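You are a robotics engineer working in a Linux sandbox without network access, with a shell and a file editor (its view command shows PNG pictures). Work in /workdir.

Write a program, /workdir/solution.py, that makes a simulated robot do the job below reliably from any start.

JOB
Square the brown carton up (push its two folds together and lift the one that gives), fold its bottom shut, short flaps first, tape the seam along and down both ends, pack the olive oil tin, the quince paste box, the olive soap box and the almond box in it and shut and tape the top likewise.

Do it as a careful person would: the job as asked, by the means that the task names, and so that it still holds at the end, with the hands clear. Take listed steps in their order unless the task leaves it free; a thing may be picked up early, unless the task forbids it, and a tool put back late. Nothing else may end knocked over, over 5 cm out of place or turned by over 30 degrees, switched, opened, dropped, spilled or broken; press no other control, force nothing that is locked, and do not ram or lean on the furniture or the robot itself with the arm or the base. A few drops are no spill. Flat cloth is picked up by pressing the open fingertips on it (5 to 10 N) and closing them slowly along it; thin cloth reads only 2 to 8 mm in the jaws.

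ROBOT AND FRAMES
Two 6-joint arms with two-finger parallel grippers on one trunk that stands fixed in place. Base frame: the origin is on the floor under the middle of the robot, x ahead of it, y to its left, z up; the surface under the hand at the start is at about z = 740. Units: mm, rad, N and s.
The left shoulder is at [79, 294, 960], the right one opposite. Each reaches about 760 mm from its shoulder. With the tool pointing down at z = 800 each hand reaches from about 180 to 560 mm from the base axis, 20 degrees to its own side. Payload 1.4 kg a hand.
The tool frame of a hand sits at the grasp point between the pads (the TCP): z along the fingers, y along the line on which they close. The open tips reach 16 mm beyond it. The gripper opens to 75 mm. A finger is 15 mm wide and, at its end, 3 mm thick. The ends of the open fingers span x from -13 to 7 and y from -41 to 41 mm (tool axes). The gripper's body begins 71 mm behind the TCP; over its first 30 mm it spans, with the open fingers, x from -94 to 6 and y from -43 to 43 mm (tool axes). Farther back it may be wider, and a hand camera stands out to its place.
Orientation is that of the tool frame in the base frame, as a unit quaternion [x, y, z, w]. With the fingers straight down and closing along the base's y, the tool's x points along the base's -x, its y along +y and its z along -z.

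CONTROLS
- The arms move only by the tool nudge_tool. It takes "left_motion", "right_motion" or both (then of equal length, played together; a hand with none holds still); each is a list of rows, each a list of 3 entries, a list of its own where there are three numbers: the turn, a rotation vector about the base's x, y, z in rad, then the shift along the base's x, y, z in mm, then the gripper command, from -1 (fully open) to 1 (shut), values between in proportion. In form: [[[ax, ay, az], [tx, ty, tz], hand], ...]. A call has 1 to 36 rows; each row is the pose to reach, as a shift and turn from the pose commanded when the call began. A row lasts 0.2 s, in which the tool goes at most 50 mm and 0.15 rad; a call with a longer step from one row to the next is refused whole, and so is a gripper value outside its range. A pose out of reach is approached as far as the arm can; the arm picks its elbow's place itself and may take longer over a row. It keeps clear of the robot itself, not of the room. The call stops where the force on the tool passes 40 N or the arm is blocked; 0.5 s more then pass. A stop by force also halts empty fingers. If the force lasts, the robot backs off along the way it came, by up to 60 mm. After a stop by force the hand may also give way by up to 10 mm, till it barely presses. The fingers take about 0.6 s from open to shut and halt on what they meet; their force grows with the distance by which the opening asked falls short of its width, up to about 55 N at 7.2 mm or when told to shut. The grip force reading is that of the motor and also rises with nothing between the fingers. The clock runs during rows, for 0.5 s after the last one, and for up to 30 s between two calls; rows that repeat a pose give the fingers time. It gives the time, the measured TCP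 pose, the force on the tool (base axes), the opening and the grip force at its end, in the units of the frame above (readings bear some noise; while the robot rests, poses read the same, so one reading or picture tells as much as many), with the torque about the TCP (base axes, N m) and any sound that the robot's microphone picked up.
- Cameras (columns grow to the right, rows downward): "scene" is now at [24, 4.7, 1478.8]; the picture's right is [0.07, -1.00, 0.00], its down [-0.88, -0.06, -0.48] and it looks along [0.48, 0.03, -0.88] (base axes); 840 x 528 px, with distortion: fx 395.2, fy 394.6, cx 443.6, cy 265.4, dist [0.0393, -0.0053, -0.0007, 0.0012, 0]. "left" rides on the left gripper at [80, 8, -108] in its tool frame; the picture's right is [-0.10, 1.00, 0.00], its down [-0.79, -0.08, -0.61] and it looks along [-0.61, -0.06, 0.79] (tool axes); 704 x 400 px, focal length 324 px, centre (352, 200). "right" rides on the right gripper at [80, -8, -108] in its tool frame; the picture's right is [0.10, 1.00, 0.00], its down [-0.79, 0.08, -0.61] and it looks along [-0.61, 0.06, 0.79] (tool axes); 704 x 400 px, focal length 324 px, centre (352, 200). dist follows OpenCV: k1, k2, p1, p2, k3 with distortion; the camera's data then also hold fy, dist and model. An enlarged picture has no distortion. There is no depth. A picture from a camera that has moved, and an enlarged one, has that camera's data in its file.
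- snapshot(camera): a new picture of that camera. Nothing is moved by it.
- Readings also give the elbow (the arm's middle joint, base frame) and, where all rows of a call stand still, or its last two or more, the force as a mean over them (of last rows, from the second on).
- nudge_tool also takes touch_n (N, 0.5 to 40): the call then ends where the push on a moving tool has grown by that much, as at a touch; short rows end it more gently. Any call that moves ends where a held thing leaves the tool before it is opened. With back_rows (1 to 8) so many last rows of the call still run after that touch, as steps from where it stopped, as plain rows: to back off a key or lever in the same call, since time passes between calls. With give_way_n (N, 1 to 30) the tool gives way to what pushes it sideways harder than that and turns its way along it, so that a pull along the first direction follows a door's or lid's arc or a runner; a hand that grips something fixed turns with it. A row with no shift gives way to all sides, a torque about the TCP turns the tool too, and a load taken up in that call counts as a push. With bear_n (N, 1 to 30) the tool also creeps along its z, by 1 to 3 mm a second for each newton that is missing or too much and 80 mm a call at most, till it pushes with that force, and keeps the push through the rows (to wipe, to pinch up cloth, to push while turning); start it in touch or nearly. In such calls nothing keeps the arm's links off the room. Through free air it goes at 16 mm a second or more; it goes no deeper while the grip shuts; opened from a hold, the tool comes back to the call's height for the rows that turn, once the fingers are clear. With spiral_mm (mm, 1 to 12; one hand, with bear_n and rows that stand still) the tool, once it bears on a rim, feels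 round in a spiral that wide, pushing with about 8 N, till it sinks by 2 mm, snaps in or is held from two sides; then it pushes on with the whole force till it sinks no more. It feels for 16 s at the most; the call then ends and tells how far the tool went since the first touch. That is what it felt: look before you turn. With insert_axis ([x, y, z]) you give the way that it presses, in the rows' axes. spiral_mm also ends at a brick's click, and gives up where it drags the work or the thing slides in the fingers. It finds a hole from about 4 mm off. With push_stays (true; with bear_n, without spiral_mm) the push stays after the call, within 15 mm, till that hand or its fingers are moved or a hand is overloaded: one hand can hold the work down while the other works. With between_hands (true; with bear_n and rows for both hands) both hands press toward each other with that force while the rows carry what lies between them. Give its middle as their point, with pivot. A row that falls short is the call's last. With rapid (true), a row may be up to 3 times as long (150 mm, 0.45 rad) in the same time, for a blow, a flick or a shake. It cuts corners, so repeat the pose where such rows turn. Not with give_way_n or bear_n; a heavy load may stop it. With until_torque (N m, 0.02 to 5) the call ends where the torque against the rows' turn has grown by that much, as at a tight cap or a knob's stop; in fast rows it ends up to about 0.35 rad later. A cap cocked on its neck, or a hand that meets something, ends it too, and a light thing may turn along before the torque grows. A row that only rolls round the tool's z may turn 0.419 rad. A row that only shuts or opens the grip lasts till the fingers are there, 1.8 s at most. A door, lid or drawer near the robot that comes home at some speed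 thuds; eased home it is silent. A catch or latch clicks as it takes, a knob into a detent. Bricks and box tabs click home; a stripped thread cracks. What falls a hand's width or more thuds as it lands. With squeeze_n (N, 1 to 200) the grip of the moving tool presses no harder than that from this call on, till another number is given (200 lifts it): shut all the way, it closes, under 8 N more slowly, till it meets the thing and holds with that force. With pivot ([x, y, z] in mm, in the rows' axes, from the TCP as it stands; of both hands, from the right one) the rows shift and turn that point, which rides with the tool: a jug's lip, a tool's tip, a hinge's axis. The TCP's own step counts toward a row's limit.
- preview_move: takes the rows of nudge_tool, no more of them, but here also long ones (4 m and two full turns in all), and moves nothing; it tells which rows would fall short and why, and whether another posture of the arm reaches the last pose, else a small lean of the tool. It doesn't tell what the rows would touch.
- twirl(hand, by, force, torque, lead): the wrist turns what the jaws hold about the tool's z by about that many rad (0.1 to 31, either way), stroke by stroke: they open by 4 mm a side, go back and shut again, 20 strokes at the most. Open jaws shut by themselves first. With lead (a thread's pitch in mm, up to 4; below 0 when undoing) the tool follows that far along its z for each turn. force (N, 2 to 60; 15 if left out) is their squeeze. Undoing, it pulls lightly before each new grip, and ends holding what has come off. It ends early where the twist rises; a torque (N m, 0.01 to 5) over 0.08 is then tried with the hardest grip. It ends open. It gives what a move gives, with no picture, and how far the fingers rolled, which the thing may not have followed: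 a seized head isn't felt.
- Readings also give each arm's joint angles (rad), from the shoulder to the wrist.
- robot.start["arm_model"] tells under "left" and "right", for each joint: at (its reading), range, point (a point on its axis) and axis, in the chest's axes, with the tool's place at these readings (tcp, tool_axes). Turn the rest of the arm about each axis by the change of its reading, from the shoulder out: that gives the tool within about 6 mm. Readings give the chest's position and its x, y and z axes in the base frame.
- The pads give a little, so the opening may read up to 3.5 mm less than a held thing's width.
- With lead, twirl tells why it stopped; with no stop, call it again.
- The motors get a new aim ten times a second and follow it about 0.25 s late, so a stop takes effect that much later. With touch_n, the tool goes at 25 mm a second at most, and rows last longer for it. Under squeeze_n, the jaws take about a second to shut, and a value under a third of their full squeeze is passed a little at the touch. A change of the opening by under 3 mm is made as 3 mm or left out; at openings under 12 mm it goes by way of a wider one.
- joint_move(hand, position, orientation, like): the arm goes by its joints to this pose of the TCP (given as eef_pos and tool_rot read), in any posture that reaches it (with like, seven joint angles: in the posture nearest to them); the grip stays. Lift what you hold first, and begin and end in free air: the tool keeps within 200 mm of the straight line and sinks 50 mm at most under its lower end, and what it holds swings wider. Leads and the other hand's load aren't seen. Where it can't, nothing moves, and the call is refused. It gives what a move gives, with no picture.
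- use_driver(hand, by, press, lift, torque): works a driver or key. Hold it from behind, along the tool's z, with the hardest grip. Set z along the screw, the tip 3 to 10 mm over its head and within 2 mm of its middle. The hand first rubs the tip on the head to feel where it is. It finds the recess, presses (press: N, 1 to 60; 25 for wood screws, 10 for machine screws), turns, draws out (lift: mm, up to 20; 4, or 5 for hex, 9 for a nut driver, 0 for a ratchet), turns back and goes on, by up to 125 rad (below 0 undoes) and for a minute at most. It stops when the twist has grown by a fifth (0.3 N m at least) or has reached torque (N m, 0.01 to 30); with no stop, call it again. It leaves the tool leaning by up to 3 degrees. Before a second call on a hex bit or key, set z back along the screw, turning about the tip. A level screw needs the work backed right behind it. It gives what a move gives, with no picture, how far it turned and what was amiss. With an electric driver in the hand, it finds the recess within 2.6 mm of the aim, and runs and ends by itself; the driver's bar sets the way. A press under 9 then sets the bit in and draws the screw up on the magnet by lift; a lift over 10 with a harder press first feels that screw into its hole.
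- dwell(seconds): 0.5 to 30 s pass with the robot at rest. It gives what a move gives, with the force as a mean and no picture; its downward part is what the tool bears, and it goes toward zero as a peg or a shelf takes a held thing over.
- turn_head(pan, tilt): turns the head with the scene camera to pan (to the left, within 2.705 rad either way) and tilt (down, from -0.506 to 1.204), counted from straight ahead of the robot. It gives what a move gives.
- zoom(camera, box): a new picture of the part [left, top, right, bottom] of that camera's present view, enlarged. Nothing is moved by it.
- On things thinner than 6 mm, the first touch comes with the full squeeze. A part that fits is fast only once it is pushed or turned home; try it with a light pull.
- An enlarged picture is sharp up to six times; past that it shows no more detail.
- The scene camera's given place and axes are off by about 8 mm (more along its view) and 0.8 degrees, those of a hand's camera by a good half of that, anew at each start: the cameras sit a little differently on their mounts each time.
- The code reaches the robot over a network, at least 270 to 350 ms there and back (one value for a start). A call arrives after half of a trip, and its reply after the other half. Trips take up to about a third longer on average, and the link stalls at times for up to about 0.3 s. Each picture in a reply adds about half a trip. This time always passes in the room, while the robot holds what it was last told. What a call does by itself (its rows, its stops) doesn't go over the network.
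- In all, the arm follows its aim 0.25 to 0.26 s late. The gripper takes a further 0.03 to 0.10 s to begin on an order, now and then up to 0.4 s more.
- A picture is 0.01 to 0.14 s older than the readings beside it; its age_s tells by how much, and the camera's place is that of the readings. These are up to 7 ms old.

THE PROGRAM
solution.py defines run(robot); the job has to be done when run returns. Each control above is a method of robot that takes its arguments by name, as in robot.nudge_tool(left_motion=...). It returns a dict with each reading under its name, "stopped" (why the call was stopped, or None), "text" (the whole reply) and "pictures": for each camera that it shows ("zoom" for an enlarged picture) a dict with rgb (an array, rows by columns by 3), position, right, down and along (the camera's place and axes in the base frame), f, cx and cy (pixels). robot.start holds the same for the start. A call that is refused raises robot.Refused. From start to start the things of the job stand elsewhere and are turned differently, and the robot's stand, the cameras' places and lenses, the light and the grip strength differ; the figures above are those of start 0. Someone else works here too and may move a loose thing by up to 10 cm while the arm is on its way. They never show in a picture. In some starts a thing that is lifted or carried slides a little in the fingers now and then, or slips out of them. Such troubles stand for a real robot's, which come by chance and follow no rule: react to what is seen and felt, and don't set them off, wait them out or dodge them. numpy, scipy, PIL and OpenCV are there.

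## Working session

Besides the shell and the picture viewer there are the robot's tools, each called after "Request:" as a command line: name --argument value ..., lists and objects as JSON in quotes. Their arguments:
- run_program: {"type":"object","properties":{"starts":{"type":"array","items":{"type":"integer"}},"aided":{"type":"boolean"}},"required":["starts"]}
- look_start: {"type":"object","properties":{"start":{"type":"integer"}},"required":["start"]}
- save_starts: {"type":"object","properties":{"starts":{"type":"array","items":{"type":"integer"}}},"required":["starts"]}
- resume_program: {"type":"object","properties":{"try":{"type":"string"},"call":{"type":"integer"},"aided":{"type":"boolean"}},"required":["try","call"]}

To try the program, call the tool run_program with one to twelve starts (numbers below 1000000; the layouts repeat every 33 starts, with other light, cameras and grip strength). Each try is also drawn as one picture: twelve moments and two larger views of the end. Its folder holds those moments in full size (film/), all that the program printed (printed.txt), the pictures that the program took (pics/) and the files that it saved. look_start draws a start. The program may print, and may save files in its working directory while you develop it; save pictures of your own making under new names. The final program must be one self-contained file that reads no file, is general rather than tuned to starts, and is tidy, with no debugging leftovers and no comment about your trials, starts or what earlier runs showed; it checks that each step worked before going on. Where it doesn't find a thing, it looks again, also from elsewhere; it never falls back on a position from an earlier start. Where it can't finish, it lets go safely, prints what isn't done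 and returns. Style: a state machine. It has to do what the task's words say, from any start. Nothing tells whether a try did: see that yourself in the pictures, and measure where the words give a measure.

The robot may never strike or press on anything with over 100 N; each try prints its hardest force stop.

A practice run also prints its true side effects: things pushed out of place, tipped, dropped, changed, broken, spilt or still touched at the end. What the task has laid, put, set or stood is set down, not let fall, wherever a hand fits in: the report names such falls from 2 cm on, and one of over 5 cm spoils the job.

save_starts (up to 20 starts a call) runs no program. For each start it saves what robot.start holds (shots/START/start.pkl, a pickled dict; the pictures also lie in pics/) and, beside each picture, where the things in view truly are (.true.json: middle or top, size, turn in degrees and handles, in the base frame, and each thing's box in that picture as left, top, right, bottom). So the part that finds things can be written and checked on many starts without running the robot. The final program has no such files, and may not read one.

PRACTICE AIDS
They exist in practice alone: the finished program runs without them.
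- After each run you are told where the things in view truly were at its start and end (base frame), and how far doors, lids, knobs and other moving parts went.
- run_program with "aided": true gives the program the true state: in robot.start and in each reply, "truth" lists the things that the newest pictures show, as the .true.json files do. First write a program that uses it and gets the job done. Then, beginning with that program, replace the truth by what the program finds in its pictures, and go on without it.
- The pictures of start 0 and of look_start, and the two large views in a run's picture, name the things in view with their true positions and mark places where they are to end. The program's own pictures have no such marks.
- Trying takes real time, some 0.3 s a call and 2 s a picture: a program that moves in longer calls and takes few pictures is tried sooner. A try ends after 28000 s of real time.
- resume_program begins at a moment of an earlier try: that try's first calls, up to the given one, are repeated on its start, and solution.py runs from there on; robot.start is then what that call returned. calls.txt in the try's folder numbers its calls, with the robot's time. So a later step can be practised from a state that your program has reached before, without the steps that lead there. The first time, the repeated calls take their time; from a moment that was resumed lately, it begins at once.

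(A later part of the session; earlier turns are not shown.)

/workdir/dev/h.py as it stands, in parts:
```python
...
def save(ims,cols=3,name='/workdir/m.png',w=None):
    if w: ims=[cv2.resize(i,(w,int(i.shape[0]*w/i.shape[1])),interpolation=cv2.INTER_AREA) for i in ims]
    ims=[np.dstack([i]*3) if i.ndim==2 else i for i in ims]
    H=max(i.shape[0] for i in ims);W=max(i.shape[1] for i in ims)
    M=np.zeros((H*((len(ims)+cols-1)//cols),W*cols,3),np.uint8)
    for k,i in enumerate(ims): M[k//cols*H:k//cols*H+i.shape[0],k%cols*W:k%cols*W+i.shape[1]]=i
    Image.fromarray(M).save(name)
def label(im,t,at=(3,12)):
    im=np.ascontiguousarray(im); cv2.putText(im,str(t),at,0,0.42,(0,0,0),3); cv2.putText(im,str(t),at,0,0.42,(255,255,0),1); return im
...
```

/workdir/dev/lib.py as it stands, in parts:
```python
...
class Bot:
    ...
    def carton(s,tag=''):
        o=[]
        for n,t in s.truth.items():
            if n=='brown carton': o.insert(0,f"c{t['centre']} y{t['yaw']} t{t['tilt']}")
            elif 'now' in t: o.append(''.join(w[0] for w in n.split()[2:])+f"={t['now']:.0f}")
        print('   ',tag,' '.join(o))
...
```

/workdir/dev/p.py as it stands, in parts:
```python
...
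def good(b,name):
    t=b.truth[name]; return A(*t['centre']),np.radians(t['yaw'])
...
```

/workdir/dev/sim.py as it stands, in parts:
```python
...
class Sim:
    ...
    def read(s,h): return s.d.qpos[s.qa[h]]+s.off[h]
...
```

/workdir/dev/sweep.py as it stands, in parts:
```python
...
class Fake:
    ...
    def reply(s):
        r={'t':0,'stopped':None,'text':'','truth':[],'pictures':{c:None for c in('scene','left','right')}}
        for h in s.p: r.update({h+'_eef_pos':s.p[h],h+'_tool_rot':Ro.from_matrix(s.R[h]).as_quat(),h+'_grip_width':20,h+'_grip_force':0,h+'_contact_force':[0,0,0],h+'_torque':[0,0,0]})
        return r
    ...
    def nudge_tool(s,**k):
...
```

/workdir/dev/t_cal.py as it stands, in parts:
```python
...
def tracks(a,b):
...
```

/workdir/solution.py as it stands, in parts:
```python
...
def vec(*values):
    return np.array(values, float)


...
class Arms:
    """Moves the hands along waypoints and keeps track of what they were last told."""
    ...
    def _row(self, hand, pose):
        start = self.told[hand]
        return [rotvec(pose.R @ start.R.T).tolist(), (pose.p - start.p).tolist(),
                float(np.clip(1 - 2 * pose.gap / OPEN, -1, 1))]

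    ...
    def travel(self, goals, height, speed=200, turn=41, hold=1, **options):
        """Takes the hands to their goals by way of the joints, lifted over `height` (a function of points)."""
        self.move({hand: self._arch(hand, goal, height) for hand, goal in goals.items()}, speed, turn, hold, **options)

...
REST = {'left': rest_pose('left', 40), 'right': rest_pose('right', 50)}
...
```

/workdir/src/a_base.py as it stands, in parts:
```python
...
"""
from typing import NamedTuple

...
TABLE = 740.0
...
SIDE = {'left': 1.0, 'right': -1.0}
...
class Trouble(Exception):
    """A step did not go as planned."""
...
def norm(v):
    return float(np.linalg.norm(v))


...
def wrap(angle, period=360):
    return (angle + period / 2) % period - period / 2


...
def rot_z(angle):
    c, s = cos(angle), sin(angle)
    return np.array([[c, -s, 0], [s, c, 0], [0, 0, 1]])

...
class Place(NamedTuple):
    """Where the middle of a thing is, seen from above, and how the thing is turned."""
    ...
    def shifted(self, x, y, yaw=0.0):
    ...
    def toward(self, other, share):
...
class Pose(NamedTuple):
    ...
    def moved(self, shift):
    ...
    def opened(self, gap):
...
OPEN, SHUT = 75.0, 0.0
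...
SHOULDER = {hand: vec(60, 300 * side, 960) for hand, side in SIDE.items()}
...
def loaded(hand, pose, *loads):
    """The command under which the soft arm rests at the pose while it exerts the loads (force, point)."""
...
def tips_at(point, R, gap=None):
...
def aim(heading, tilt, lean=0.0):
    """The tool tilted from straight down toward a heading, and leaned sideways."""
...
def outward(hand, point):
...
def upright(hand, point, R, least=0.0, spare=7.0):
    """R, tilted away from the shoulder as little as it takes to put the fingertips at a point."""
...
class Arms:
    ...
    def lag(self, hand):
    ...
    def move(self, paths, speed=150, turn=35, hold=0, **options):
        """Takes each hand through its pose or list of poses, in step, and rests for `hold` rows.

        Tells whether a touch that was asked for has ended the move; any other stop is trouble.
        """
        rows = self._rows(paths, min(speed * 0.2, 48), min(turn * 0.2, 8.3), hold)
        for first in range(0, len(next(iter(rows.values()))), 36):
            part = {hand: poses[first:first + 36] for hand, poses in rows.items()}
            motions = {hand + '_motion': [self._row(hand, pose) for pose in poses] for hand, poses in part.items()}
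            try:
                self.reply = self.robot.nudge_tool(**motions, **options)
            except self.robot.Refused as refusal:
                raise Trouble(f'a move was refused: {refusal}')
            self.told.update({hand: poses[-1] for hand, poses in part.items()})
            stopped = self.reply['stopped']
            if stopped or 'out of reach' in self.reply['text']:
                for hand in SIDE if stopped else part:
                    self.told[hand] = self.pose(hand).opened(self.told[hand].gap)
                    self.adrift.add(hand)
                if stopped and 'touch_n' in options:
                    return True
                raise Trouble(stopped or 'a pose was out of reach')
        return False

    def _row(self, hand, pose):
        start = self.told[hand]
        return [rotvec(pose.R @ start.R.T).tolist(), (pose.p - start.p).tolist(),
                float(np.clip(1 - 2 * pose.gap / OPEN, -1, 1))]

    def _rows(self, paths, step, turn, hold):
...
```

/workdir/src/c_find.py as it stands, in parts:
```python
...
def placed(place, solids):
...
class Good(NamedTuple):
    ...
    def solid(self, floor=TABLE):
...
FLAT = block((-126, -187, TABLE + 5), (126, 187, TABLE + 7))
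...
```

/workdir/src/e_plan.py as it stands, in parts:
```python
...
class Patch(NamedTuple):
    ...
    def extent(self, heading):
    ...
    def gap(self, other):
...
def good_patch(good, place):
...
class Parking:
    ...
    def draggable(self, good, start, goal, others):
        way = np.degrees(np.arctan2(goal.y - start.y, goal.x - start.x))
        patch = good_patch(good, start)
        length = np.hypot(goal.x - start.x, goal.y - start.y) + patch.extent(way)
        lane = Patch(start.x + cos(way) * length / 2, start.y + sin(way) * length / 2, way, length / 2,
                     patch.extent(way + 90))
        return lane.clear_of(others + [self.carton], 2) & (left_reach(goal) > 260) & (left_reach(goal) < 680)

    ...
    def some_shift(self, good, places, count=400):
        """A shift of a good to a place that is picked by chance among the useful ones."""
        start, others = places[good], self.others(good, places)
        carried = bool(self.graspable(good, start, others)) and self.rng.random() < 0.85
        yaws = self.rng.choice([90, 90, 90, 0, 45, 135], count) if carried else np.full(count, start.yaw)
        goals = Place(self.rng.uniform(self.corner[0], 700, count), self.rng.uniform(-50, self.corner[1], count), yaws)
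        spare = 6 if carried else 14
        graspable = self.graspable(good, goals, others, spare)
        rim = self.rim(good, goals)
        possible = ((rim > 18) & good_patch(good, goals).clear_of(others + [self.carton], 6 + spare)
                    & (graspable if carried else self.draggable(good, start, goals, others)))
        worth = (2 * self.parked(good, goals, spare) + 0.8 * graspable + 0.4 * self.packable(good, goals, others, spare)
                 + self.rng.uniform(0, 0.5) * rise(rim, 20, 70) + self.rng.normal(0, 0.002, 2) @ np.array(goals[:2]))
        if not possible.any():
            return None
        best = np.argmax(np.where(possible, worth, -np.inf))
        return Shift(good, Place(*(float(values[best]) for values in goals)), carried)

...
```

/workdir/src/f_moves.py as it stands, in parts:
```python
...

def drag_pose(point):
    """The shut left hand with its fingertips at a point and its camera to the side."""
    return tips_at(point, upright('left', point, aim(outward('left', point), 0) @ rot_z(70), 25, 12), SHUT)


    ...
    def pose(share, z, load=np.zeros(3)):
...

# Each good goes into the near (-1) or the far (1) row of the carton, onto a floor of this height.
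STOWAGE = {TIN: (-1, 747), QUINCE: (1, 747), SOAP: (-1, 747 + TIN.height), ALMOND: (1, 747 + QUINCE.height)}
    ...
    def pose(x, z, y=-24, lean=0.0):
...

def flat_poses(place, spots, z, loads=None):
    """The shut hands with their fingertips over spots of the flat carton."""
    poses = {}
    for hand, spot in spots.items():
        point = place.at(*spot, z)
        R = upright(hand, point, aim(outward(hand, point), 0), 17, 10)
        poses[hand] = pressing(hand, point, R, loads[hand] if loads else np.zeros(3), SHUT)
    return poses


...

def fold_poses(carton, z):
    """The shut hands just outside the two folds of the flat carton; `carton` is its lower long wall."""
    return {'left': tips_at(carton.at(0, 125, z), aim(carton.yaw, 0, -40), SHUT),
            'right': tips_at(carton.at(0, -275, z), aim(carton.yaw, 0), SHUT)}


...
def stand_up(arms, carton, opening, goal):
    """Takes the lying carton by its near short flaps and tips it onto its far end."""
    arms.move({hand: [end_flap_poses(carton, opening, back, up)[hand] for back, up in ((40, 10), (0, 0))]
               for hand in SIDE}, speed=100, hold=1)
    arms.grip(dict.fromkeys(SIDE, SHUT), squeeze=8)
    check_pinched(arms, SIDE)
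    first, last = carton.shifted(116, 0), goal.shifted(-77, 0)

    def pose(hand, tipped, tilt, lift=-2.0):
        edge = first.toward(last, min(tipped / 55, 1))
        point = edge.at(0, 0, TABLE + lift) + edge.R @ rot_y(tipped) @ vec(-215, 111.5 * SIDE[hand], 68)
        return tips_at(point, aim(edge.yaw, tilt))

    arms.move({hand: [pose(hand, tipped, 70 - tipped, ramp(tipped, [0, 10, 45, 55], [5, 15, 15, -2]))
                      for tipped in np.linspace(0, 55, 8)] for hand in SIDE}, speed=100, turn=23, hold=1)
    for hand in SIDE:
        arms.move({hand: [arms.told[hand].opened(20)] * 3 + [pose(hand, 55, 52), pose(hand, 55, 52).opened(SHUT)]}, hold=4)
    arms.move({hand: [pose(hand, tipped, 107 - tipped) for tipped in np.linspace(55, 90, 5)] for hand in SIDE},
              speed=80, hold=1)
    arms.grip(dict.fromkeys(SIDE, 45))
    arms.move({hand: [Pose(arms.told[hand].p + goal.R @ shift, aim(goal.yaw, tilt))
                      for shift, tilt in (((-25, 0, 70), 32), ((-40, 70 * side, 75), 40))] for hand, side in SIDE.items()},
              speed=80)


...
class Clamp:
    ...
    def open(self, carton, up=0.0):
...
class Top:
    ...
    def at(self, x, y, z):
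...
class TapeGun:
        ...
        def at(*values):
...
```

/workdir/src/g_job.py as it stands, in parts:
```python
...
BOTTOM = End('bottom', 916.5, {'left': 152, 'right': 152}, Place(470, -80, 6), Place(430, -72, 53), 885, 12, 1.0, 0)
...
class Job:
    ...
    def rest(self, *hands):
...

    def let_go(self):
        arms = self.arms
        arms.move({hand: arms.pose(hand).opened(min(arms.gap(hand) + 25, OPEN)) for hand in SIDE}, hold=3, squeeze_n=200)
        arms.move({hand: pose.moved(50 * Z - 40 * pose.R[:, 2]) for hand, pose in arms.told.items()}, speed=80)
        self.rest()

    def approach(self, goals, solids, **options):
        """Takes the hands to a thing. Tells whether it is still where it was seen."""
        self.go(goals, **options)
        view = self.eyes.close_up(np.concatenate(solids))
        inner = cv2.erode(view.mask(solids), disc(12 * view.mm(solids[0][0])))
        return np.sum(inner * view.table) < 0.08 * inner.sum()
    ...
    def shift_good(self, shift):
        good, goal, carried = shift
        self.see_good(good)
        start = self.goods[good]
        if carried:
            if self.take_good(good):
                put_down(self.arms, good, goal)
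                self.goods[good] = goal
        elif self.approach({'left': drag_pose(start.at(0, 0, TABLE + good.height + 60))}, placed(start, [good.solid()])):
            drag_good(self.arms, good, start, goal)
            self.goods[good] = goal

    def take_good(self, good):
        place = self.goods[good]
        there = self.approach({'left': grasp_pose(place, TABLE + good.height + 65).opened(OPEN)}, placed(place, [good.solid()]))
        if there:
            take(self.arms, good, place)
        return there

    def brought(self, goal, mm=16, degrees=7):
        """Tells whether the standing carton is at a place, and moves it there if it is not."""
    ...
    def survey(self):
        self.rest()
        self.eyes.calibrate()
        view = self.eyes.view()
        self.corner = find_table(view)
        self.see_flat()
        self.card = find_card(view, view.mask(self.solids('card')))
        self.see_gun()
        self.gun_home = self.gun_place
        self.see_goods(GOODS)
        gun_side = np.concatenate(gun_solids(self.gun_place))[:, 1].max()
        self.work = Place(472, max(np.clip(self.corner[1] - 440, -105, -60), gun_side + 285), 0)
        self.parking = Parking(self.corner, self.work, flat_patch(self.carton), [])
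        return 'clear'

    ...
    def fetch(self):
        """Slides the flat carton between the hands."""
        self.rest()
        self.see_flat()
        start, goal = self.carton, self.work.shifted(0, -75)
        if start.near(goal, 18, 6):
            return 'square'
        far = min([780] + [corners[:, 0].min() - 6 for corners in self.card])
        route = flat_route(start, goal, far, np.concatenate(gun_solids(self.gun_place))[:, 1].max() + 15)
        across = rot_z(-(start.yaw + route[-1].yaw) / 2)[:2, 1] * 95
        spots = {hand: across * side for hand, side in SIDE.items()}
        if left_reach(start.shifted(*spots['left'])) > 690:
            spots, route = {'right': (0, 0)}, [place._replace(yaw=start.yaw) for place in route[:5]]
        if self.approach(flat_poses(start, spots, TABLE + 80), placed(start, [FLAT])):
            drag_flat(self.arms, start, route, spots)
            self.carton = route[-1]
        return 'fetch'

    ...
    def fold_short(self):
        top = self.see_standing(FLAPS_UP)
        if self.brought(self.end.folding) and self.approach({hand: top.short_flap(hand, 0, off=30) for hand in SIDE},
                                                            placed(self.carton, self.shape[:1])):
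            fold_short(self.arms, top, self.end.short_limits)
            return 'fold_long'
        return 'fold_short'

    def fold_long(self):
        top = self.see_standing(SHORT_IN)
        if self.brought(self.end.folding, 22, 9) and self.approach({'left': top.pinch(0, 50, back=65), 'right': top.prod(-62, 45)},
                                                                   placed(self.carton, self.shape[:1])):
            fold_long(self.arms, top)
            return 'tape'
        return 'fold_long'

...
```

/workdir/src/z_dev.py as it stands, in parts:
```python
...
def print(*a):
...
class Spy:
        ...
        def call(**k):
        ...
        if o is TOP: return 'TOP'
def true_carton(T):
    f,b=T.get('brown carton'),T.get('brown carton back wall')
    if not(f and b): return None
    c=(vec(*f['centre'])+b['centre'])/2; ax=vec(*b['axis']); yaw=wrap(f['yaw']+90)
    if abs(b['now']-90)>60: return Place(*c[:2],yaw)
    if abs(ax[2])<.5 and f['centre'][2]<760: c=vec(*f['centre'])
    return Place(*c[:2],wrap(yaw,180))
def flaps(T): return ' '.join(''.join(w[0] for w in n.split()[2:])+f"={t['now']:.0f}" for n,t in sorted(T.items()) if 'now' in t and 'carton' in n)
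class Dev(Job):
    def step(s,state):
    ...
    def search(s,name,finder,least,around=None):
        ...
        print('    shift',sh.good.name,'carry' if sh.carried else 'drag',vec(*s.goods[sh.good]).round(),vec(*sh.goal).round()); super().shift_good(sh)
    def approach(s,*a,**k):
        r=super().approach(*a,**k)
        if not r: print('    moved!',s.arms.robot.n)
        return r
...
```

```bash
cd /workdir; cat > sh <<'E'
#!/usr/bin/env python3
# sh run cols width call...   montage of the pictures of these calls (fN: film frame)
import sys,glob; sys.path.insert(0,'/workdir/dev')
from h import *
d=sorted(glob.glob(f'/workdir/runs/{sys.argv[1]}*'))[0]; ims=[]
for c in sys.argv[4:]:
    if ':' in c: r,c=c.split(':'); d=sorted(glob.glob(f'/workdir/runs/{r}*'))[0]
    if c[0]=='f': fs=[sorted(glob.glob(d+'/film/*'))[int(c[1:])]]
    else:
        a,_,b=c.partition('-'); fs=[f for f in sorted(glob.glob(d+'/pics/*.png')) if int(a)<=int(os.path.basename(f).split('_')[0])<=int(b or a)]
    for f in fs:
        im=np.array(Image.open(f).convert('RGB')); w=int(sys.argv[3]); ims.append(label(cv2.resize(im,(w,im.shape[0]*w//im.shape[1]),interpolation=cv2.INTER_AREA),os.path.basename(f)[:12]))
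save(ims,int(sys.argv[2]))
E
chmod +x sh; ls runs/089*/pics | grep png | tr '\n' ' ' | cut -c1-900; sed -n '112,124p' runs/089*/calls.txt | cut -c1-150; ./sh 089 3 480 88-127
```

```text
000_left.png 000_right.png 000_scene.png 004_scene.png 006_scene.png 008_scene.png 010_scene.png 012_scene.png 013_scene.png 014_scene.png 015_scene.png 016_scene.png 017_zoom.png 020_zoom.png 028_scene.png 029_zoom.png 032_zoom.png 040_scene.png 041_zoom.png 044_zoom.png 052_scene.png 053_zoom.png 056_zoom.png 069_scene.png 070_zoom.png 073_zoom.png 081_zoom.png 083_zoom.png 091_zoom.png 093_zoom.png 101_zoom.png 103_zoom.png 111_zoom.png 113_zoom.png 130_zoom.png 132_zoom.png 144_zoom.png 147_zoom.png 153_zoom.png 154_scene.png 156_scene.png 158_scene.png 163_scene.png 164_zoom.png 165_scene.png 167_scene.png 169_scene.png 174_scene.png 175_zoom.png 176_scene.png 178_scene.png 180_scene.png 185_scene.png 186_zoom.png 187_scene.png 189_scene.png 191_scene.png 196_scene.png 197_zoom.png 198_scene.png 200_scene.png 202_scene.png 
112 278.5 s nudge_tool
113 281.3 s nudge_tool
114 284.1 s nudge_tool
115 288.2 s nudge_tool
116 288.5 s zoom
117 294.6 s nudge_tool
118 294.9 s zoom
119 297.1 s nudge_tool
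120 299.2 s nudge_tool
121 300.8 s nudge_tool
122 302.6 s nudge_tool
123 308.4 s nudge_tool
124 308.7 s zoom
```

View /workdir/m.png

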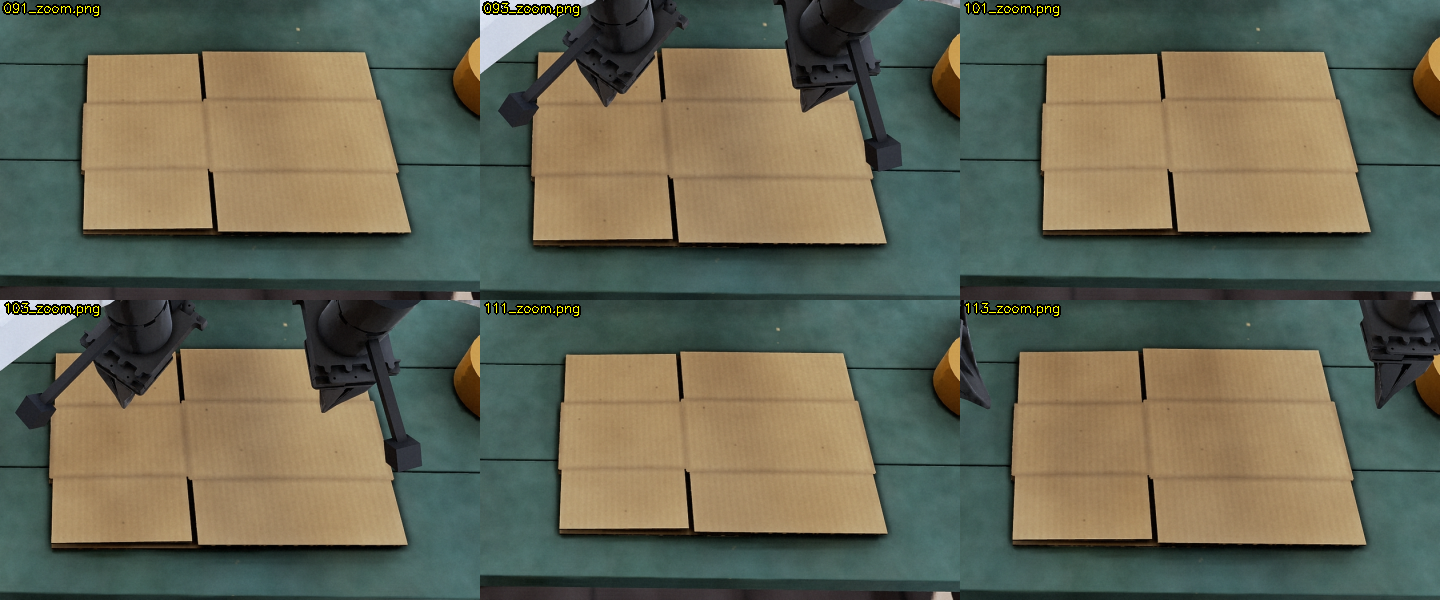

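```bash
cd /workdir; cat >> dev/h.py <<'E'
def shots(run):
    out=[]
    for d in sorted(glob.glob(f'/workdir/runs/{run}*')):
        if not os.path.exists(d+'/shots.jsonl'): continue
        S=[json.loads(l) for l in open(d+'/shots.jsonl')]; F=sorted(glob.glob(d+'/pics/*.png'),key=lambda f:int(os.path.basename(f).split('_')[0]))[-len(S):]
        for s,f in zip(S,F): s['file']=f; s['run']=os.path.basename(d); out.append(s)
    return out
E
cat > sh <<'E'
#!/usr/bin/env python3
# sh run cols width call...   montage of the pictures of these calls (fN: film frame; run:call switches the run)
import sys,glob; sys.path.insert(0,'/workdir/dev')
from h import *
r=sys.argv[1]; ims=[]
for c in sys.argv[4:]:
    if ':' in c: r,c=c.split(':')
    if c[0]=='f': fs=[(sorted(glob.glob(f'/workdir/runs/{r}*/film/*'))[int(c[1:])],c)]
    else:
        a,_,b=c.partition('-'); fs=[(s['file'],f"{s['run'][9:]} {s['n']} {s['tag']}") for s in shots(r) if int(a)<=s['n']<=int(b or a)]
    for f,t in fs:
        im=np.array(Image.open(f).convert('RGB')); w=int(sys.argv[3]); ims.append(label(cv2.resize(im,(w,im.shape[0]*w//im.shape[1]),interpolation=cv2.INTER_AREA),t))
save(ims,int(sys.argv[2]))
E
./sh 089 3 440 102-125; python3 - <<'E'
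import sys; sys.path.insert(0,'/workdir/dev')
from h import *
for s in shots('089'):
    if 102<s['n']<126: print(s['n'],[(n[13:],t.get('centre'),t.get('yaw'),t.get('now')) for n,t in s['truth'].items() if 'wall' in n or n=='brown carton'])
E
```

```text
104 [('', [477.0, -55.0, 742.0], -88.0, None)]
106 [('', [477.0, -55.0, 742.0], -88.0, None), ('left wall', [474.0, 47.0, 818.0], None, 82.6), ('right wall', [480.0, -176.0, 818.0], None, 82.6), ('back wall', [478.0, -74.0, 894.0], None, 97.4)]
116 [('', [408.0, -80.0, 866.0], -83.0, None)]
118 [('', [408.0, -80.0, 866.0], -83.0, None), ('left wall', [470.0, 37.0, 866.0], None, 86.8), ('right wall', [499.0, -185.0, 866.0], None, 86.8), ('back wall', [561.0, -69.0, 866.0], None, 93.2)]
124 [('', [402.0, -72.0, 866.0], -58.0, None)]
125 [('', [402.0, -72.0, 866.0], -58.0, None)]
```

View /workdir/m.png

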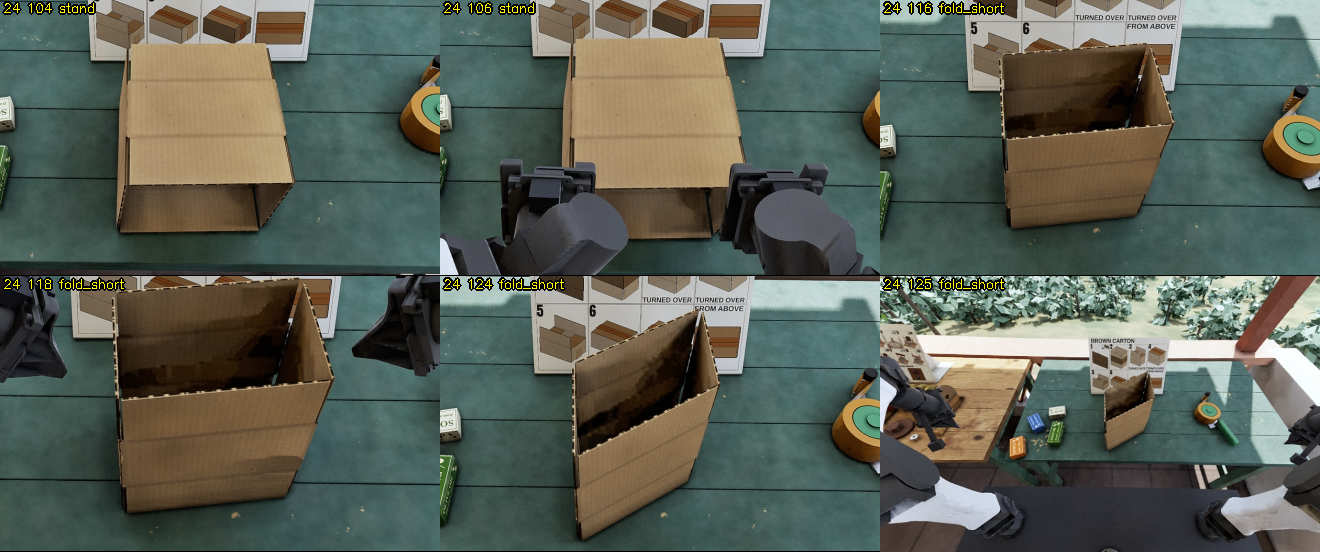

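```bash
cd /workdir; cat > dev/ed.py <<'E'
def sub(f,*pairs):
    p=f'/workdir/src/{f}.py'; s=open(p).read()
    for a,b in zip(pairs[::2],pairs[1::2]):
        if isinstance(a,tuple):
            i=s.index(a[0]); j=s.index(a[1],i) if a[1] else len(s); s=s[:i]+b+s[j:]
        else:
            assert a in s,(f,a); s=s.replace(a,b)
    open(p,'w').write(s)
E
cd dev; python3 - <<'E'
from ed import *
sub('f_moves',("def drag_pose(point):","# Each good goes"),'''def drag_pose(hand, point):
    """The shut hand with its fingertips at a point. The left one has its camera to the side, to reach far."""
    R = aim(outward(hand, point), 0) @ rot_z(70 if hand == 'left' else 0)
    return tips_at(point, upright(hand, point, R, 25, 12), SHUT)


def drag(arms, tracks, force):
    """Presses the fingertips on a thing, beginning over it, and draws each hand along its track of points."""
    def poses(index, up=0.0, firm=0.0, pull=0.0):
        result = {}
        for hand, track in tracks.items():
            point, way = track[index] + Z * up, track[index] - track[index - 1]
            load = force * (pull * way / max(norm(way), 1) - firm * Z)
            result[hand] = loaded(hand, drag_pose(hand, point), (load, point))
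        return result

    arms.move(poses(0, 18), speed=100, hold=1)
    arms.move({hand: [poses(0, -3)[hand].moved(arms.lag(hand)), poses(0, 0, 1)[hand]] for hand in tracks}, speed=60, hold=1)
    ends = {hand: arms.pose(hand).tips + track[-1] - track[0] for hand, track in tracks.items()}
    path = [poses(index, 0, 1, 0.4) for index in range(1, len(next(iter(tracks.values()))))]
    arms.move({hand: [step[hand] for step in path] for hand in tracks}, speed=70, hold=1)
    for _ in range(2):
        short = {hand: (end - arms.pose(hand).tips) * (1, 1, 0) for hand, end in ends.items()}
        if max(map(norm, short.values())) > 5:
            arms.move({hand: arms.told[hand].moved(np.clip(short[hand], -25, 25)) for hand in tracks}, speed=50, hold=1)
    arms.move({hand: [poses(-1, up)[hand] for up in (0, 75)] for hand in tracks}, speed=100)


''',("def flat_poses(","def fold_poses"),'',
"first, last = carton.shifted(116, 0), goal.shifted(-77, 0)","first, last = carton.shifted(116, 0), goal.shifted(-90, -5)")
sub('g_job',("        elif self.approach({'left': drag_pose(","    def take_good"),'''        else:
            track = [start.toward(goal, share).at(0, 0, TABLE + good.height) for share in np.linspace(0, 1, 7)]
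            if self.approach({'left': drag_pose('left', track[0] + 60 * Z)}, placed(start, [good.solid()])):
                drag(self.arms, {'left': track}, 8)
                self.goods[good] = goal

''',("        if self.approach(flat_poses(","            self.carton = route[-1]"),'''        tracks = {hand: [place.at(*spot, TABLE + 10) for place in [start] + route] for hand, spot in spots.items()}
        if self.approach({hand: drag_pose(hand, track[0] + 70 * Z) for hand, track in tracks.items()}, placed(start, [FLAT])):
            drag(self.arms, tracks, 7)
''',"if self.brought(self.end.folding) and","if (self.end is BOTTOM or self.brought(self.end.folding)) and",
"if self.brought(self.end.folding, 22, 9) and","if")
sub('e_plan',"""        yaws = self.rng.choice([90, 90, 90, 0, 45, 135], count) if carried else np.full(count, start.yaw)
        goals = Place(self.rng.uniform(self.corner[0], 700, count), self.rng.uniform(-50, self.corner[1], count), yaws)
""","""        x, y = self.rng.uniform(self.corner[0], 700, count), self.rng.uniform(-50, self.corner[1], count)
        swing = np.degrees(np.arctan2(y - SHOULDER['left'][1], x - SHOULDER['left'][0])) - outward('left', start.xy)
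        goals = Place(x, y, self.rng.choice([90, 90, 90, 0, 45, 135], count) if carried else start.yaw + swing)
""","""                     patch.extent(way + 90))""","""                     np.maximum(patch.extent(way + 90), good_patch(good, goal).extent(way + 90)))""")
sub('z_dev',("def true_carton(T):","def flaps"),'''def true_carton(T):
    f=T.get('brown carton')
    if not f: return None
    p=Place(*f['centre'][:2],wrap(f['yaw']+90)); z=f['centre'][2]
    if z<760: return p
    if f['tilt']<45: return p.shifted(0,0)._replace(yaw=wrap(p.yaw,180))
    return p._replace(yaw=wrap(p.yaw,180)).shifted(76.7 if z>840 else -76.7,0)
''')
E
cd ..; ./dv turn_over
```

```text
(no output)
```

Request:
run_program --starts '[24]' --aided true

```text
start 24: the program ran to its end; ended at 198 s after 91 calls; force stops 0; side effects: none; picture: runs/090_start24/film.png
truly, at the start (base frame, mm): brown carton middle [476.0, -173.0, 742.0], turned -91.0 degrees; olive oil tin middle [433.0, 90.0, 759.0], turned -55.0 degrees; brown carton inside top [431.0, -172.0, 818.0], turned -91.0 degrees; quince paste box middle [453.0, 250.0, 756.0], turned -12.0 degrees; olive soap box middle [578.0, 66.0, 755.0], turned 79.0 degrees; almond box middle [581.0, 227.0, 759.0], turned -165.0 degrees; brown carton left bottom flap middle [391.0, -136.0, 748.0], turned to 0.0 degrees (shut 90.0, open 0.0); brown carton front bottom flap middle [387.0, -171.0, 742.0], turned to 0.0 degrees (shut 90.0, open 0.0); brown carton left wall middle [476.0, -137.0, 748.0], turned to 2.0 degrees (shut 90.0, open 0.0); brown carton back bottom flap middle [385.0, -321.0, 751.0], turned to 0.0 degrees (shut 90.0, open 0.0); brown carton back wall middle [474.0, -322.0, 751.0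], turned to 178.0 degrees (shut 90.0, open 0.0); brown carton left top flap middle [561.0, -138.0, 748.0], turned to 0.0 degrees (shut 90.0, open 0.0); brown carton front top flap middle [565.0, -174.0, 742.0], turned to 0.0 degrees (shut 90.0, open 0.0); brown carton back top flap middle [563.0, -323.0, 751.0], turned to 0.0 degrees (shut 90.0, open 0.0); green tape gun middle [520.0, -512.0, 769.0], turned 15.0 degrees
truly, at the end (base frame, mm): brown carton middle [477.0, -56.0, 742.0], turned -88.0 degrees; olive oil tin middle [401.0, 374.0, 759.0], turned -1.0 degrees; brown carton inside top [432.0, -58.0, 818.0], turned -88.0 degrees; quince paste box middle [431.0, 293.0, 756.0], turned 0.0 degrees; olive soap box middle [565.0, 291.0, 755.0], turned 102.0 degrees; almond box middle [538.0, 416.0, 759.0], turned -143.0 degrees; brown carton left bottom flap middle [389.0, 43.0, 818.0], turned to -0.0 degrees (shut 90.0, open 0.0); brown carton right bottom flap middle [396.0, -181.0, 818.0], turned to -0.0 degrees (shut 90.0, open 0.0); brown carton back bottom flap middle [389.0, -79.0, 894.0], turned to 0.0 degrees (shut 90.0, open 0.0); brown carton left wall middle [473.0, 46.0, 818.0], turned to 82.5 degrees (shut 90.0, open 0.0); brown carton right wall middle [481.0, -178.0, 818.0], turned to 82.5 degrees (shut 90.0, open 0.0); brown carton back wall middle [477.0, -76.0, 894.0], turned to 97.5 degrees (shut 90.0, open 0.0); brown carton front bottom flap middle [388.0, -59.0, 742.0], turned to 0.2 degrees (shut 90.0, open 0.0); brown carton left top flap middle [558.0, 49.0, 818.0], turned to -0.0 degrees (shut 90.0, open 0.0); brown carton right top flap middle [566.0, -175.0, 818.0], turned to 0.1 degrees (shut 90.0, open 0.0); brown carton back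 top flap middle [566.0, -73.0, 894.0], turned to 0.0 degrees (shut 90.0, open 0.0)
truly, parts that move: brown carton left bottom flap turns from 90 (shut) to 0 (open) degrees: 0 at the start, 0 to 0 on the way, -0 at the end; brown carton front bottom flap turns from 90 (shut) to 0 (open) degrees: 0 at the start, 0 to 0.2 on the way, 0.2 at the end; brown carton left wall turns from 90 (shut) to 0 (open) degrees: 2 at the start, 2 to 135 on the way, 82.5 at the end; brown carton back bottom flap turns from 90 (shut) to 0 (open) degrees: 0 at the start, 0 to 0 on the way, 0 at the end; brown carton back wall turns from 90 (shut) to 0 (open) degrees: 178 at the start, 45 to 178 on the way, 97.5 at the end; brown carton left top flap turns from 90 (shut) to 0 (open) degrees: 0 at the start, 0 to 0 on the way, -0 at the end; brown carton front top flap turns from 90 (shut) to 0 (open) degrees: 0 at the start, 0 to 0.4 on the way, 0.4 at the end; brown carton back top flap turns from 90 (shut) to 0 (open) degrees: 0 at the start, 0 to 0 on the way, 0 at the end
```

```bash
cd /workdir; ./lg
```

```text
== 090_start24
[0 t0] survey
    flat [ 475. -248.   -1.] err [ 0.4 -0.1  0.8] g0.88  
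    gun [ 520. -512.   15.] err [ 2.6 -1.5  1. ] g0.83 tilt0 
[14 t14] clear
    shift almond box drag [583. 228.  14.] [528. 423.  36.]
[23 t38] clear
    shift quince paste box carry [452. 251. -14.] [426. 294.   0.]
[36 t66] clear
    shift olive soap box drag [579.  67.  79.] [556. 302. 104.]
[45 t89] clear
    shift olive oil tin carry [431.  94. 125.] [386. 377.   0.]
[58 t119] clear
[60 t123] fetch
    flat [ 475. -248.   -1.] err [ 0.4 -0.5  1. ] g0.97  
[68 t142] fetch
    flat [ 475. -151.    0.] err [ 0.4 -0.9  1. ] g0.96  
[70 t148] square
[84 t184] stand
    carton [477. -56.   2.] err [-1.9  0.9 -0.6] g0.98 [82.8] t0 rbf=-0 
   >> 89 left hand out of reach, approached as far as the arm can: row 2 (row 2: the arm would meet the robot's body; short by 8.0 mm and 0.0 rad)
stand: a pose was out of reach
   >> 91 left hand out of reach, approached as far as the arm can: row 1 (row 1: the arm would meet the robot's body; short by 15.0 mm and 0.0 rad)
           for hand in SIDE}, speed=100, hold=1)
               ^^^^^^^^^^^^^^^^^^^^^^^^^^^^^^^^^^^^^
  File "solution.py", line 283, in move
    raise Trouble(stopped or 'a pose was out of reach')
<run_path>.Trouble: a pose was out of reach

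During handling of the above exception, another exception occurred:

Traceback (most recent call last):
  File "solution.py", line 1837, in run
    try: job.run()
         ~~~~~~~^^
  File "solution.py", line 1459, in run
    self.let_go()
    ~~~~~~~~~~~^^
  File "solution.py", line 1489, in let_go
    arms.move({hand: pose.moved(50 * Z - 40 * pose.R[:, 2]) for hand, pose in arms.told.items()}, speed=80)
    ~~~~~~~~~^^^^^^^^^^^^^^^^^^^^^^^^^^^^^^^^^^^^^^^^^^^^^^^^^^^^^^^^^^^^^^^^^^^^^^^^^^^^^^^^^^^^^^^^^^^^^^
  File "solution.py", line 283, in move
    raise Trouble(stopped or 'a pose was out of reach')
<run_path>.Trouble: a pose was out of reach
```

```bash
cd /workdir; ./dv; cat >> solution.py <<'E'
def run(robot):
    import re
    a=Arms(robot); a.travel(REST,lambda P:820)
    for hand,ys in (('left',(0,30,55,80)),('right',(-170,-220))):
      a.travel({hand:tips_at(vec(400,ys[1],930),aim(0,60))},lambda P:820)
      for tilt in (70,62,55):
        o=''
        for y in ys:
          o+=f' y{y}:'
          for z in (900,850,805):
            for x in range(390,290,-10):
                t=robot.preview_move(**{hand+'_motion':[a._row(hand,tips_at(vec(x,y,z),aim(0,tilt),45))]})['text']
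                if 'short' in t and 'body' in t: break
            o+=f' {x}'
        print(hand,tilt,o)
      print(t[:300]); a.travel(REST,lambda P:820)
E
```

```text
(no output)
```

Request:
run_program --starts '[5]' --aided true

```text
start 5: the program ran to its end; ended at 166 s after 436 calls; force stops 0; side effects: none; picture: runs/091_start5/film.png
truly, at the start (base frame, mm): olive oil tin middle [428.0, 35.0, 759.0], turned 79.0 degrees; brown carton inside top [476.0, -174.0, 818.0], turned -118.0 degrees; quince paste box middle [406.0, 204.0, 756.0], turned 26.0 degrees; olive soap box middle [597.0, 14.0, 755.0], turned 13.0 degrees; almond box middle [547.0, 192.0, 759.0], turned 179.0 degrees; brown carton front bottom flap middle [437.0, -153.0, 742.0], turned to 0.0 degrees (shut 90.0, open 0.0); brown carton back bottom flap middle [365.0, -285.0, 751.0], turned to 0.0 degrees (shut 90.0, open 0.0); brown carton left bottom flap middle [457.0, -124.0, 748.0], turned to 0.0 degrees (shut 90.0, open 0.0); brown carton right bottom flap middle [352.0, -318.0, 744.0], turned to -0.0 degrees (shut 90.0, open 0.0); brown carton back wall middle [444.0, -327.0, 751.0], turned to 178.0 degrees (shut 90.0, open 0.0); brown carton left wall middle [532.0, -164.0, 748.0], turned to 2.0 degrees (shut 90.0, open 0.0); brown carton left top flap middle [606.0, -205.0, 748.0], turned to 0.0 degrees (shut 90.0, open 0.0); brown carton front top flap middle [593.0, -237.0, 742.0], turned to 0.0 degrees (shut 90.0, open 0.0); brown carton back top flap middle [522.0, -369.0, 751.0], turned to 0.0 degrees (shut 90.0, open 0.0)
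truly, at the end (base frame, mm): olive oil tin middle [428.0, 35.0, 759.0], turned 79.0 degrees; brown carton inside top [476.0, -174.0, 818.0], turned -118.0 degrees; quince paste box middle [406.0, 204.0, 756.0], turned 26.0 degrees; olive soap box middle [597.0, 14.0, 755.0], turned 13.0 degrees; almond box middle [547.0, 192.0, 759.0], turned 179.0 degrees; green tape gun middle [489.0, -621.0, 769.0], turned 17.0 degrees; brown carton right bottom flap middle [352.0, -318.0, 744.0], turned to -0.0 degrees (shut 90.0, open 0.0); brown carton back bottom flap middle [365.0, -285.0, 751.0], turned to 0.0 degrees (shut 90.0, open 0.0); brown carton back wall middle [444.0, -327.0, 751.0], turned to 178.0 degrees (shut 90.0, open 0.0); brown carton right top flap middle [502.0, -398.0, 744.0], turned to -0.0 degrees (shut 90.0, open 0.0); spindle block middle [450.0, 788.0, 755.0], turned -90.0 degrees; brown carton back top flap middle [522.0, -369.0, 751.0], turned to 0.0 degrees (shut 90.0, open 0.0)
truly, parts that move: brown carton front bottom flap turns from 90 (shut) to 0 (open) degrees: 0 at the start, 0 to 0 on the way, 0 at the end; brown carton back bottom flap turns from 90 (shut) to 0 (open) degrees: 0 at the start, 0 to 0 on the way, 0 at the end; brown carton left bottom flap turns from 90 (shut) to 0 (open) degrees: 0 at the start, 0 to 0 on the way, 0 at the end; brown carton right bottom flap turns from 90 (shut) to 0 (open) degrees: -0 at the start, -0 to -0 on the way, -0 at the end; brown carton back wall turns from 90 (shut) to 0 (open) degrees: 178 at the start, 178 to 178 on the way, 178 at the end; brown carton left wall turns from 90 (shut) to 0 (open) degrees: 2 at the start, 2 to 2 on the way, 2 at the end; brown carton left top flap turns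 from 90 (shut) to 0 (open) degrees: 0 at the start, 0 to 0 on the way, 0 at the end; brown carton front top flap turns from 90 (shut) to 0 (open) degrees: 0 at the start, 0 to 0 on the way, 0 at the end
```

```bash
cd /workdir; ./lg
```

```text
== 091_start5
left 70  y0: 320 330 320 y30: 320 330 320 y55: 320 330 320 y80: 320 330 320
left 62  y0: 300 330 330 y30: 300 330 330 y55: 300 330 330 y80: 300 330 330
left 55  y0: 300 330 330 y30: 300 330 330 y55: 300 330 330 y80: 300 330 330
left hand would fall short: row 1 (row 1: the arm would meet the robot's body; short by 17.0 mm and 0.017 rad; no clear posture reaches the last pose from here; it does with the tool turned by [0.0, -
right 70  y-170: 320 330 320 y-220: 320 310 300
right 62  y-170: 300 330 330 y-220: 300 330 320
right 55  y-170: 300 330 330 y-220: 300 330 330
right hand would fall short: row 1 (row 1: the arm would meet the robot's body; short by 15.0 mm and 0.017 rad; no clear posture reaches the last pose from here; it does with the tool turned by [-0.20
```

```bash
cd /workdir/dev; python3 - <<'E'
from ed import *
sub('a_base',"from typing import NamedTuple","import re\nfrom typing import NamedTuple",
("        for first in range(0, len(next(iter(rows.values()))), 36):","    def _row(self"),'''        while any(rows.values()):
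            motions = {hand + '_motion': [self._row(hand, pose) for pose in poses[:36]] for hand, poses in rows.items()}
            try:
                self.reply = self.robot.nudge_tool(**motions, **options)
            except self.robot.Refused as refusal:
                raise Trouble(f'a move was refused: {refusal}')
            short = re.search(r'out of reach.*?row (\\d+).*?short by ([\\d.]+) mm', self.reply['text'])
            done = int(short[1]) if short else 36
            self.told.update({hand: poses[:done][-1] for hand, poses in rows.items()})
            rows = {hand: poses[done:] for hand, poses in rows.items()}
            if self.reply['stopped']:
                self.told = {hand: self.pose(hand).opened(pose.gap) for hand, pose in self.told.items()}
                self.adrift.update(SIDE)
                raise Trouble(self.reply['stopped'])
            if short:
                self.adrift.update(rows)
                if float(short[2]) > 25:
                    raise Trouble('a pose was out of reach')

''',('''        """Takes each hand through its pose or list of poses, in step,''','''        rows = self._rows('''),'''        """Takes each hand through its pose or list of poses, in step, and rests for `hold` rows."""
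''')
sub('f_moves',"for back, up in ((40, 10), (0, 0))]","for back, up in ((38, 65), (28, 15), (0, 0))]")
sub('g_job',"self.work = Place(472,","self.work = Place(479,",
("    def let_go(self):","    def approach("),'''    def let_go(self):
        """Takes the load off, opens the fingers and draws the hands back."""
        arms = self.arms
        slack = {hand: arms.pose(hand).opened(min(arms.gap(hand) + 25, OPEN)) for hand in SIDE}
        with suppress(Trouble):
            arms.move(slack, hold=3, squeeze_n=200)
            arms.move({hand: pose.moved(45 * Z - 30 * pose.R[:, 2]) for hand, pose in slack.items()}, speed=80)
        with suppress(Trouble):
            self.rest()

''')
sub('a_base',"import re\n","import re\nfrom contextlib import suppress\n")
E
cd ..; ./dv turn_over 090 84
```

```text
(no output)
```

Request:
resume_program --try "runs/090_start24" --call 84 --aided true

```text
start 24: the program ran to its end; ended at 339 s after 83 calls; force stops 0; side effects: none; picture: runs/092_start24/film.png
truly, at the start (base frame, mm): brown carton middle [476.0, -173.0, 742.0], turned -91.0 degrees; olive oil tin middle [433.0, 90.0, 759.0], turned -55.0 degrees; brown carton inside top [431.0, -172.0, 818.0], turned -91.0 degrees; quince paste box middle [453.0, 250.0, 756.0], turned -12.0 degrees; olive soap box middle [578.0, 66.0, 755.0], turned 79.0 degrees; almond box middle [581.0, 227.0, 759.0], turned -165.0 degrees; brown carton left bottom flap middle [391.0, -136.0, 748.0], turned to 0.0 degrees (shut 90.0, open 0.0); brown carton front bottom flap middle [387.0, -171.0, 742.0], turned to 0.0 degrees (shut 90.0, open 0.0); brown carton left wall middle [476.0, -137.0, 748.0], turned to 2.0 degrees (shut 90.0, open 0.0);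 brown carton back bottom flap middle [385.0, -321.0, 751.0], turned to 0.0 degrees (shut 90.0, open 0.0); brown carton back wall middle [474.0, -322.0, 751.0], turned to 178.0 degrees (shut 90.0, open 0.0); brown carton left top flap middle [561.0, -138.0, 748.0], turned to 0.0 degrees (shut 90.0, open 0.0); brown carton front top flap middle [565.0, -174.0, 742.0], turned to 0.0 degrees (shut 90.0, open 0.0); brown carton back top flap middle [563.0, -323.0, 751.0], turned to 0.0 degrees (shut 90.0, open 0.0); green tape gun middle [520.0, -512.0, 769.0], turned 15.0 degrees
truly, at the end (base frame, mm): brown carton middle [406.0, -62.0, 866.0], turned -22.0 degrees; olive oil tin middle [401.0, 374.0, 759.0], turned -1.0 degrees; brown carton inside top [435.0, 9.0, 911.0], turned -22.0 degrees; quince paste box middle [431.0, 293.0, 756.0], turned 0.0 degrees; olive soap box middle [565.0, 291.0, 755.0], turned 102.0 degrees; almond box middle [538.0, 416.0, 759.0], turned -143.0 degrees; green tape gun middle [520.0, -512.0, 769.0], turned 15.0 degrees; spindle block middle [450.0, 838.0, 755.0], turned -90.0 degrees
truly, parts that move: brown carton left bottom flap turns from 90 (shut) to 0 (open) degrees: 0 at the start, -2.1 to 1.6 on the way, 1.1 at the end; brown carton front bottom flap turns from 90 (shut) to 0 (open) degrees: 0 at the start, -1.3 to 0.2 on the way, -0.1 at the end; brown carton left wall turns from 90 (shut) to 0 (open) degrees: 2 at the start, 2 to 135 on the way, 45.2 at the end; brown carton back bottom flap turns from 90 (shut) to 0 (open) degrees: 0 at the start, -1.9 to 0.3 on the way, 0.3 at the end; brown carton back wall turns from 90 (shut) to 0 (open) degrees: 178 at the start, 45 to 178 on the way, 134.8 at the end; brown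 carton left top flap turns from 90 (shut) to 0 (open) degrees: 0 at the start, 0 to 0 on the way, -0 at the end; brown carton front top flap turns from 90 (shut) to 0 (open) degrees: 0 at the start, -0.4 to 4 on the way, -0.4 at the end; brown carton back top flap turns from 90 (shut) to 0 (open) degrees: 0 at the start, -0.5 to 0.9 on the way, -0.5 at the end
```

```bash
cd /workdir; ./lg
```

```text
== 092_start24
[84 t0] survey
[84 t0] stand
    carton [477. -56.   2.] err [-1.9  0.9 -0.6] g0.98 [82.8] t0 rbf=-0 
[96 t224] fold_short
    carton [476. -76.   7.] err [ 3.  -2.8 -1.8] g0.88  t90 rbf=-1 rw=87 
[102 t245] fold_long
    low grade carton 0.14 [520.9 -28.9  79.5]
    low grade carton 0.2 [523.4 -23.2  95.2]
    low grade carton 0.24 [515.1 -28.5  94.9]
    low grade carton 0.16 [529.4 -28.1  76.9]
fold_long: the carton is not to be seen
[112 t264] fold_long
    low grade carton 0.14 [522.4 -28.1  79.9]
    low grade carton 0.2 [523.4 -23.2  95.2]
    low grade carton 0.26 [517.1 -28.5  94.9]
    low grade carton 0.16 [529.1 -28.5  77.2]
fold_long: the carton is not to be seen
[123 t279] fold_long
    low grade carton 0.14 [521.9 -28.9  79.5]
    low grade carton 0.2 [524.6 -22.9  95.2]
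    low grade carton 0.24 [515.1 -28.9  95.1]
    low grade carton 0.16 [529.1 -28.5  77.2]
fold_long: the carton is not to be seen
[134 t294] fold_long
    low grade carton 0.14 [519.4 -28.5  78.9]
    low grade carton 0.17 [519.4 -28.5  92.2]
    low grade carton 0.24 [513.6 -29.2  95.2]
    low grade carton 0.17 [529.1 -28.5  77.2]
fold_long: the carton is not to be seen
[145 t309] fold_long
    low grade carton 0.14 [522.  -28.5  79.5]
    low grade carton 0.19 [521.1 -24.   95.2]
    low grade carton 0.25 [519.8 -36.5  89.2]
    low grade carton 0.12 [513.4 -24.   76.5]
fold_long: the carton is not to be seen
[156 t324] fold_long
    low grade carton 0.14 [521.2 -28.9  79.5]
    low grade carton 0.19 [521.5 -22.5  95.2]
    low grade carton 0.27 [526.1 -36.5  88.9]
    low grade carton 0.14 [517.1 -25.5  77.2]
fold_long: the carton is not to be seen
Not done: the job stopped at "fold_long".
```

```bash
cd /workdir; ./sh 092 3 440 96-105; grep -h -A1 "^over\|  over" runs/07[4-9]*/log.txt runs/08[0-4]*/log.txt | head -12 | cut -c1-170; grep -n "shorts(b,c" runs/0[5-8]*/solution.py | grep -v def | cut -c1-170 | tail -5
```

```text
    over c[551.0, -69.0, 792.0] y-90.0 t90 ltf=160 rtf=102 lw=87 rw=87 lbf=90 btf=0 bw=93 ftf=-1 fbf=90
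over t613 l p[473.9  21.  822.4] e[  9.8 -41.   22.4] a[-9.1 -2.8 -1.9] F[-1.1 -4.7  3.6] w0.0
over t613 r p[ 471.2 -131.1  846.9] e[13.5 19.5 22.9] a[ 5.5 -3.1  1.1] F[-2.2  1.7  2.7] w0.0
    free c[551.0, -69.0, 792.0] y-90.0 t90 rtf=59 ltf=94 lw=87 rw=87 btf=0 ftf=-1 lbf=90 bw=93
--
over t723 roller[ 512.3 -190.8  827.2] al79.5 k[79.6 59.7 -9.9] F[ 2.8 -3.8 -2.9] T[-3.7 -5.3  1.9] w21.8
     c[508.0, -28.0, 792.0] y-50.0 t90 ltf=94 lw=87 ftf=90 btf=90 lbf=90 bw=93 fbf=90 bbf=90 rtf=90
--
over t778 r p[ 507.7 -551.8  870.2] e[  0.  -14.4 -15.4] a[-1.7  4.2 -2.9] F[-3.5  3.5 -4.3] w21.8
down t781 r p[ 510.4 -556.1  767. ] e[ 16.8 -19.3  10. ] a[-2.4 -1.2 -2.7] F[-1.2  0.7  1.2] w21.8
--
over t731 roller[ 490.  -130.6  871.5] al84.9 k[63.6 77.2 -0.3] F[2.9 0.4 4.3] T[2.5 1.3 0.3] w21.8
runs/051_start24/solution.py:417:    shorts(b,c,yaw,916.5); c,yaw=mid(b); mark(b,'shorts')
runs/052_start24/solution.py:430:    shorts(b,c,yaw,916.5); c,yaw=mid(b); mark(b,'shorts')
runs/053_start24/solution.py:431:    shorts(b,c,yaw,916.5); c,yaw=mid(b); mark(b,'shorts')
runs/079_start24/solution.py:641:    shorts(b,c,yaw,zh,(152,108)); mark(b,'shorts'); c,yaw=where(b); gsay(b,'shorts')
runs/080_start24/solution.py:655:    shorts(b,c,yaw,zh,(152,108)); mark(b,'shorts'); c,yaw=where(b); gsay(b,'shorts')
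```

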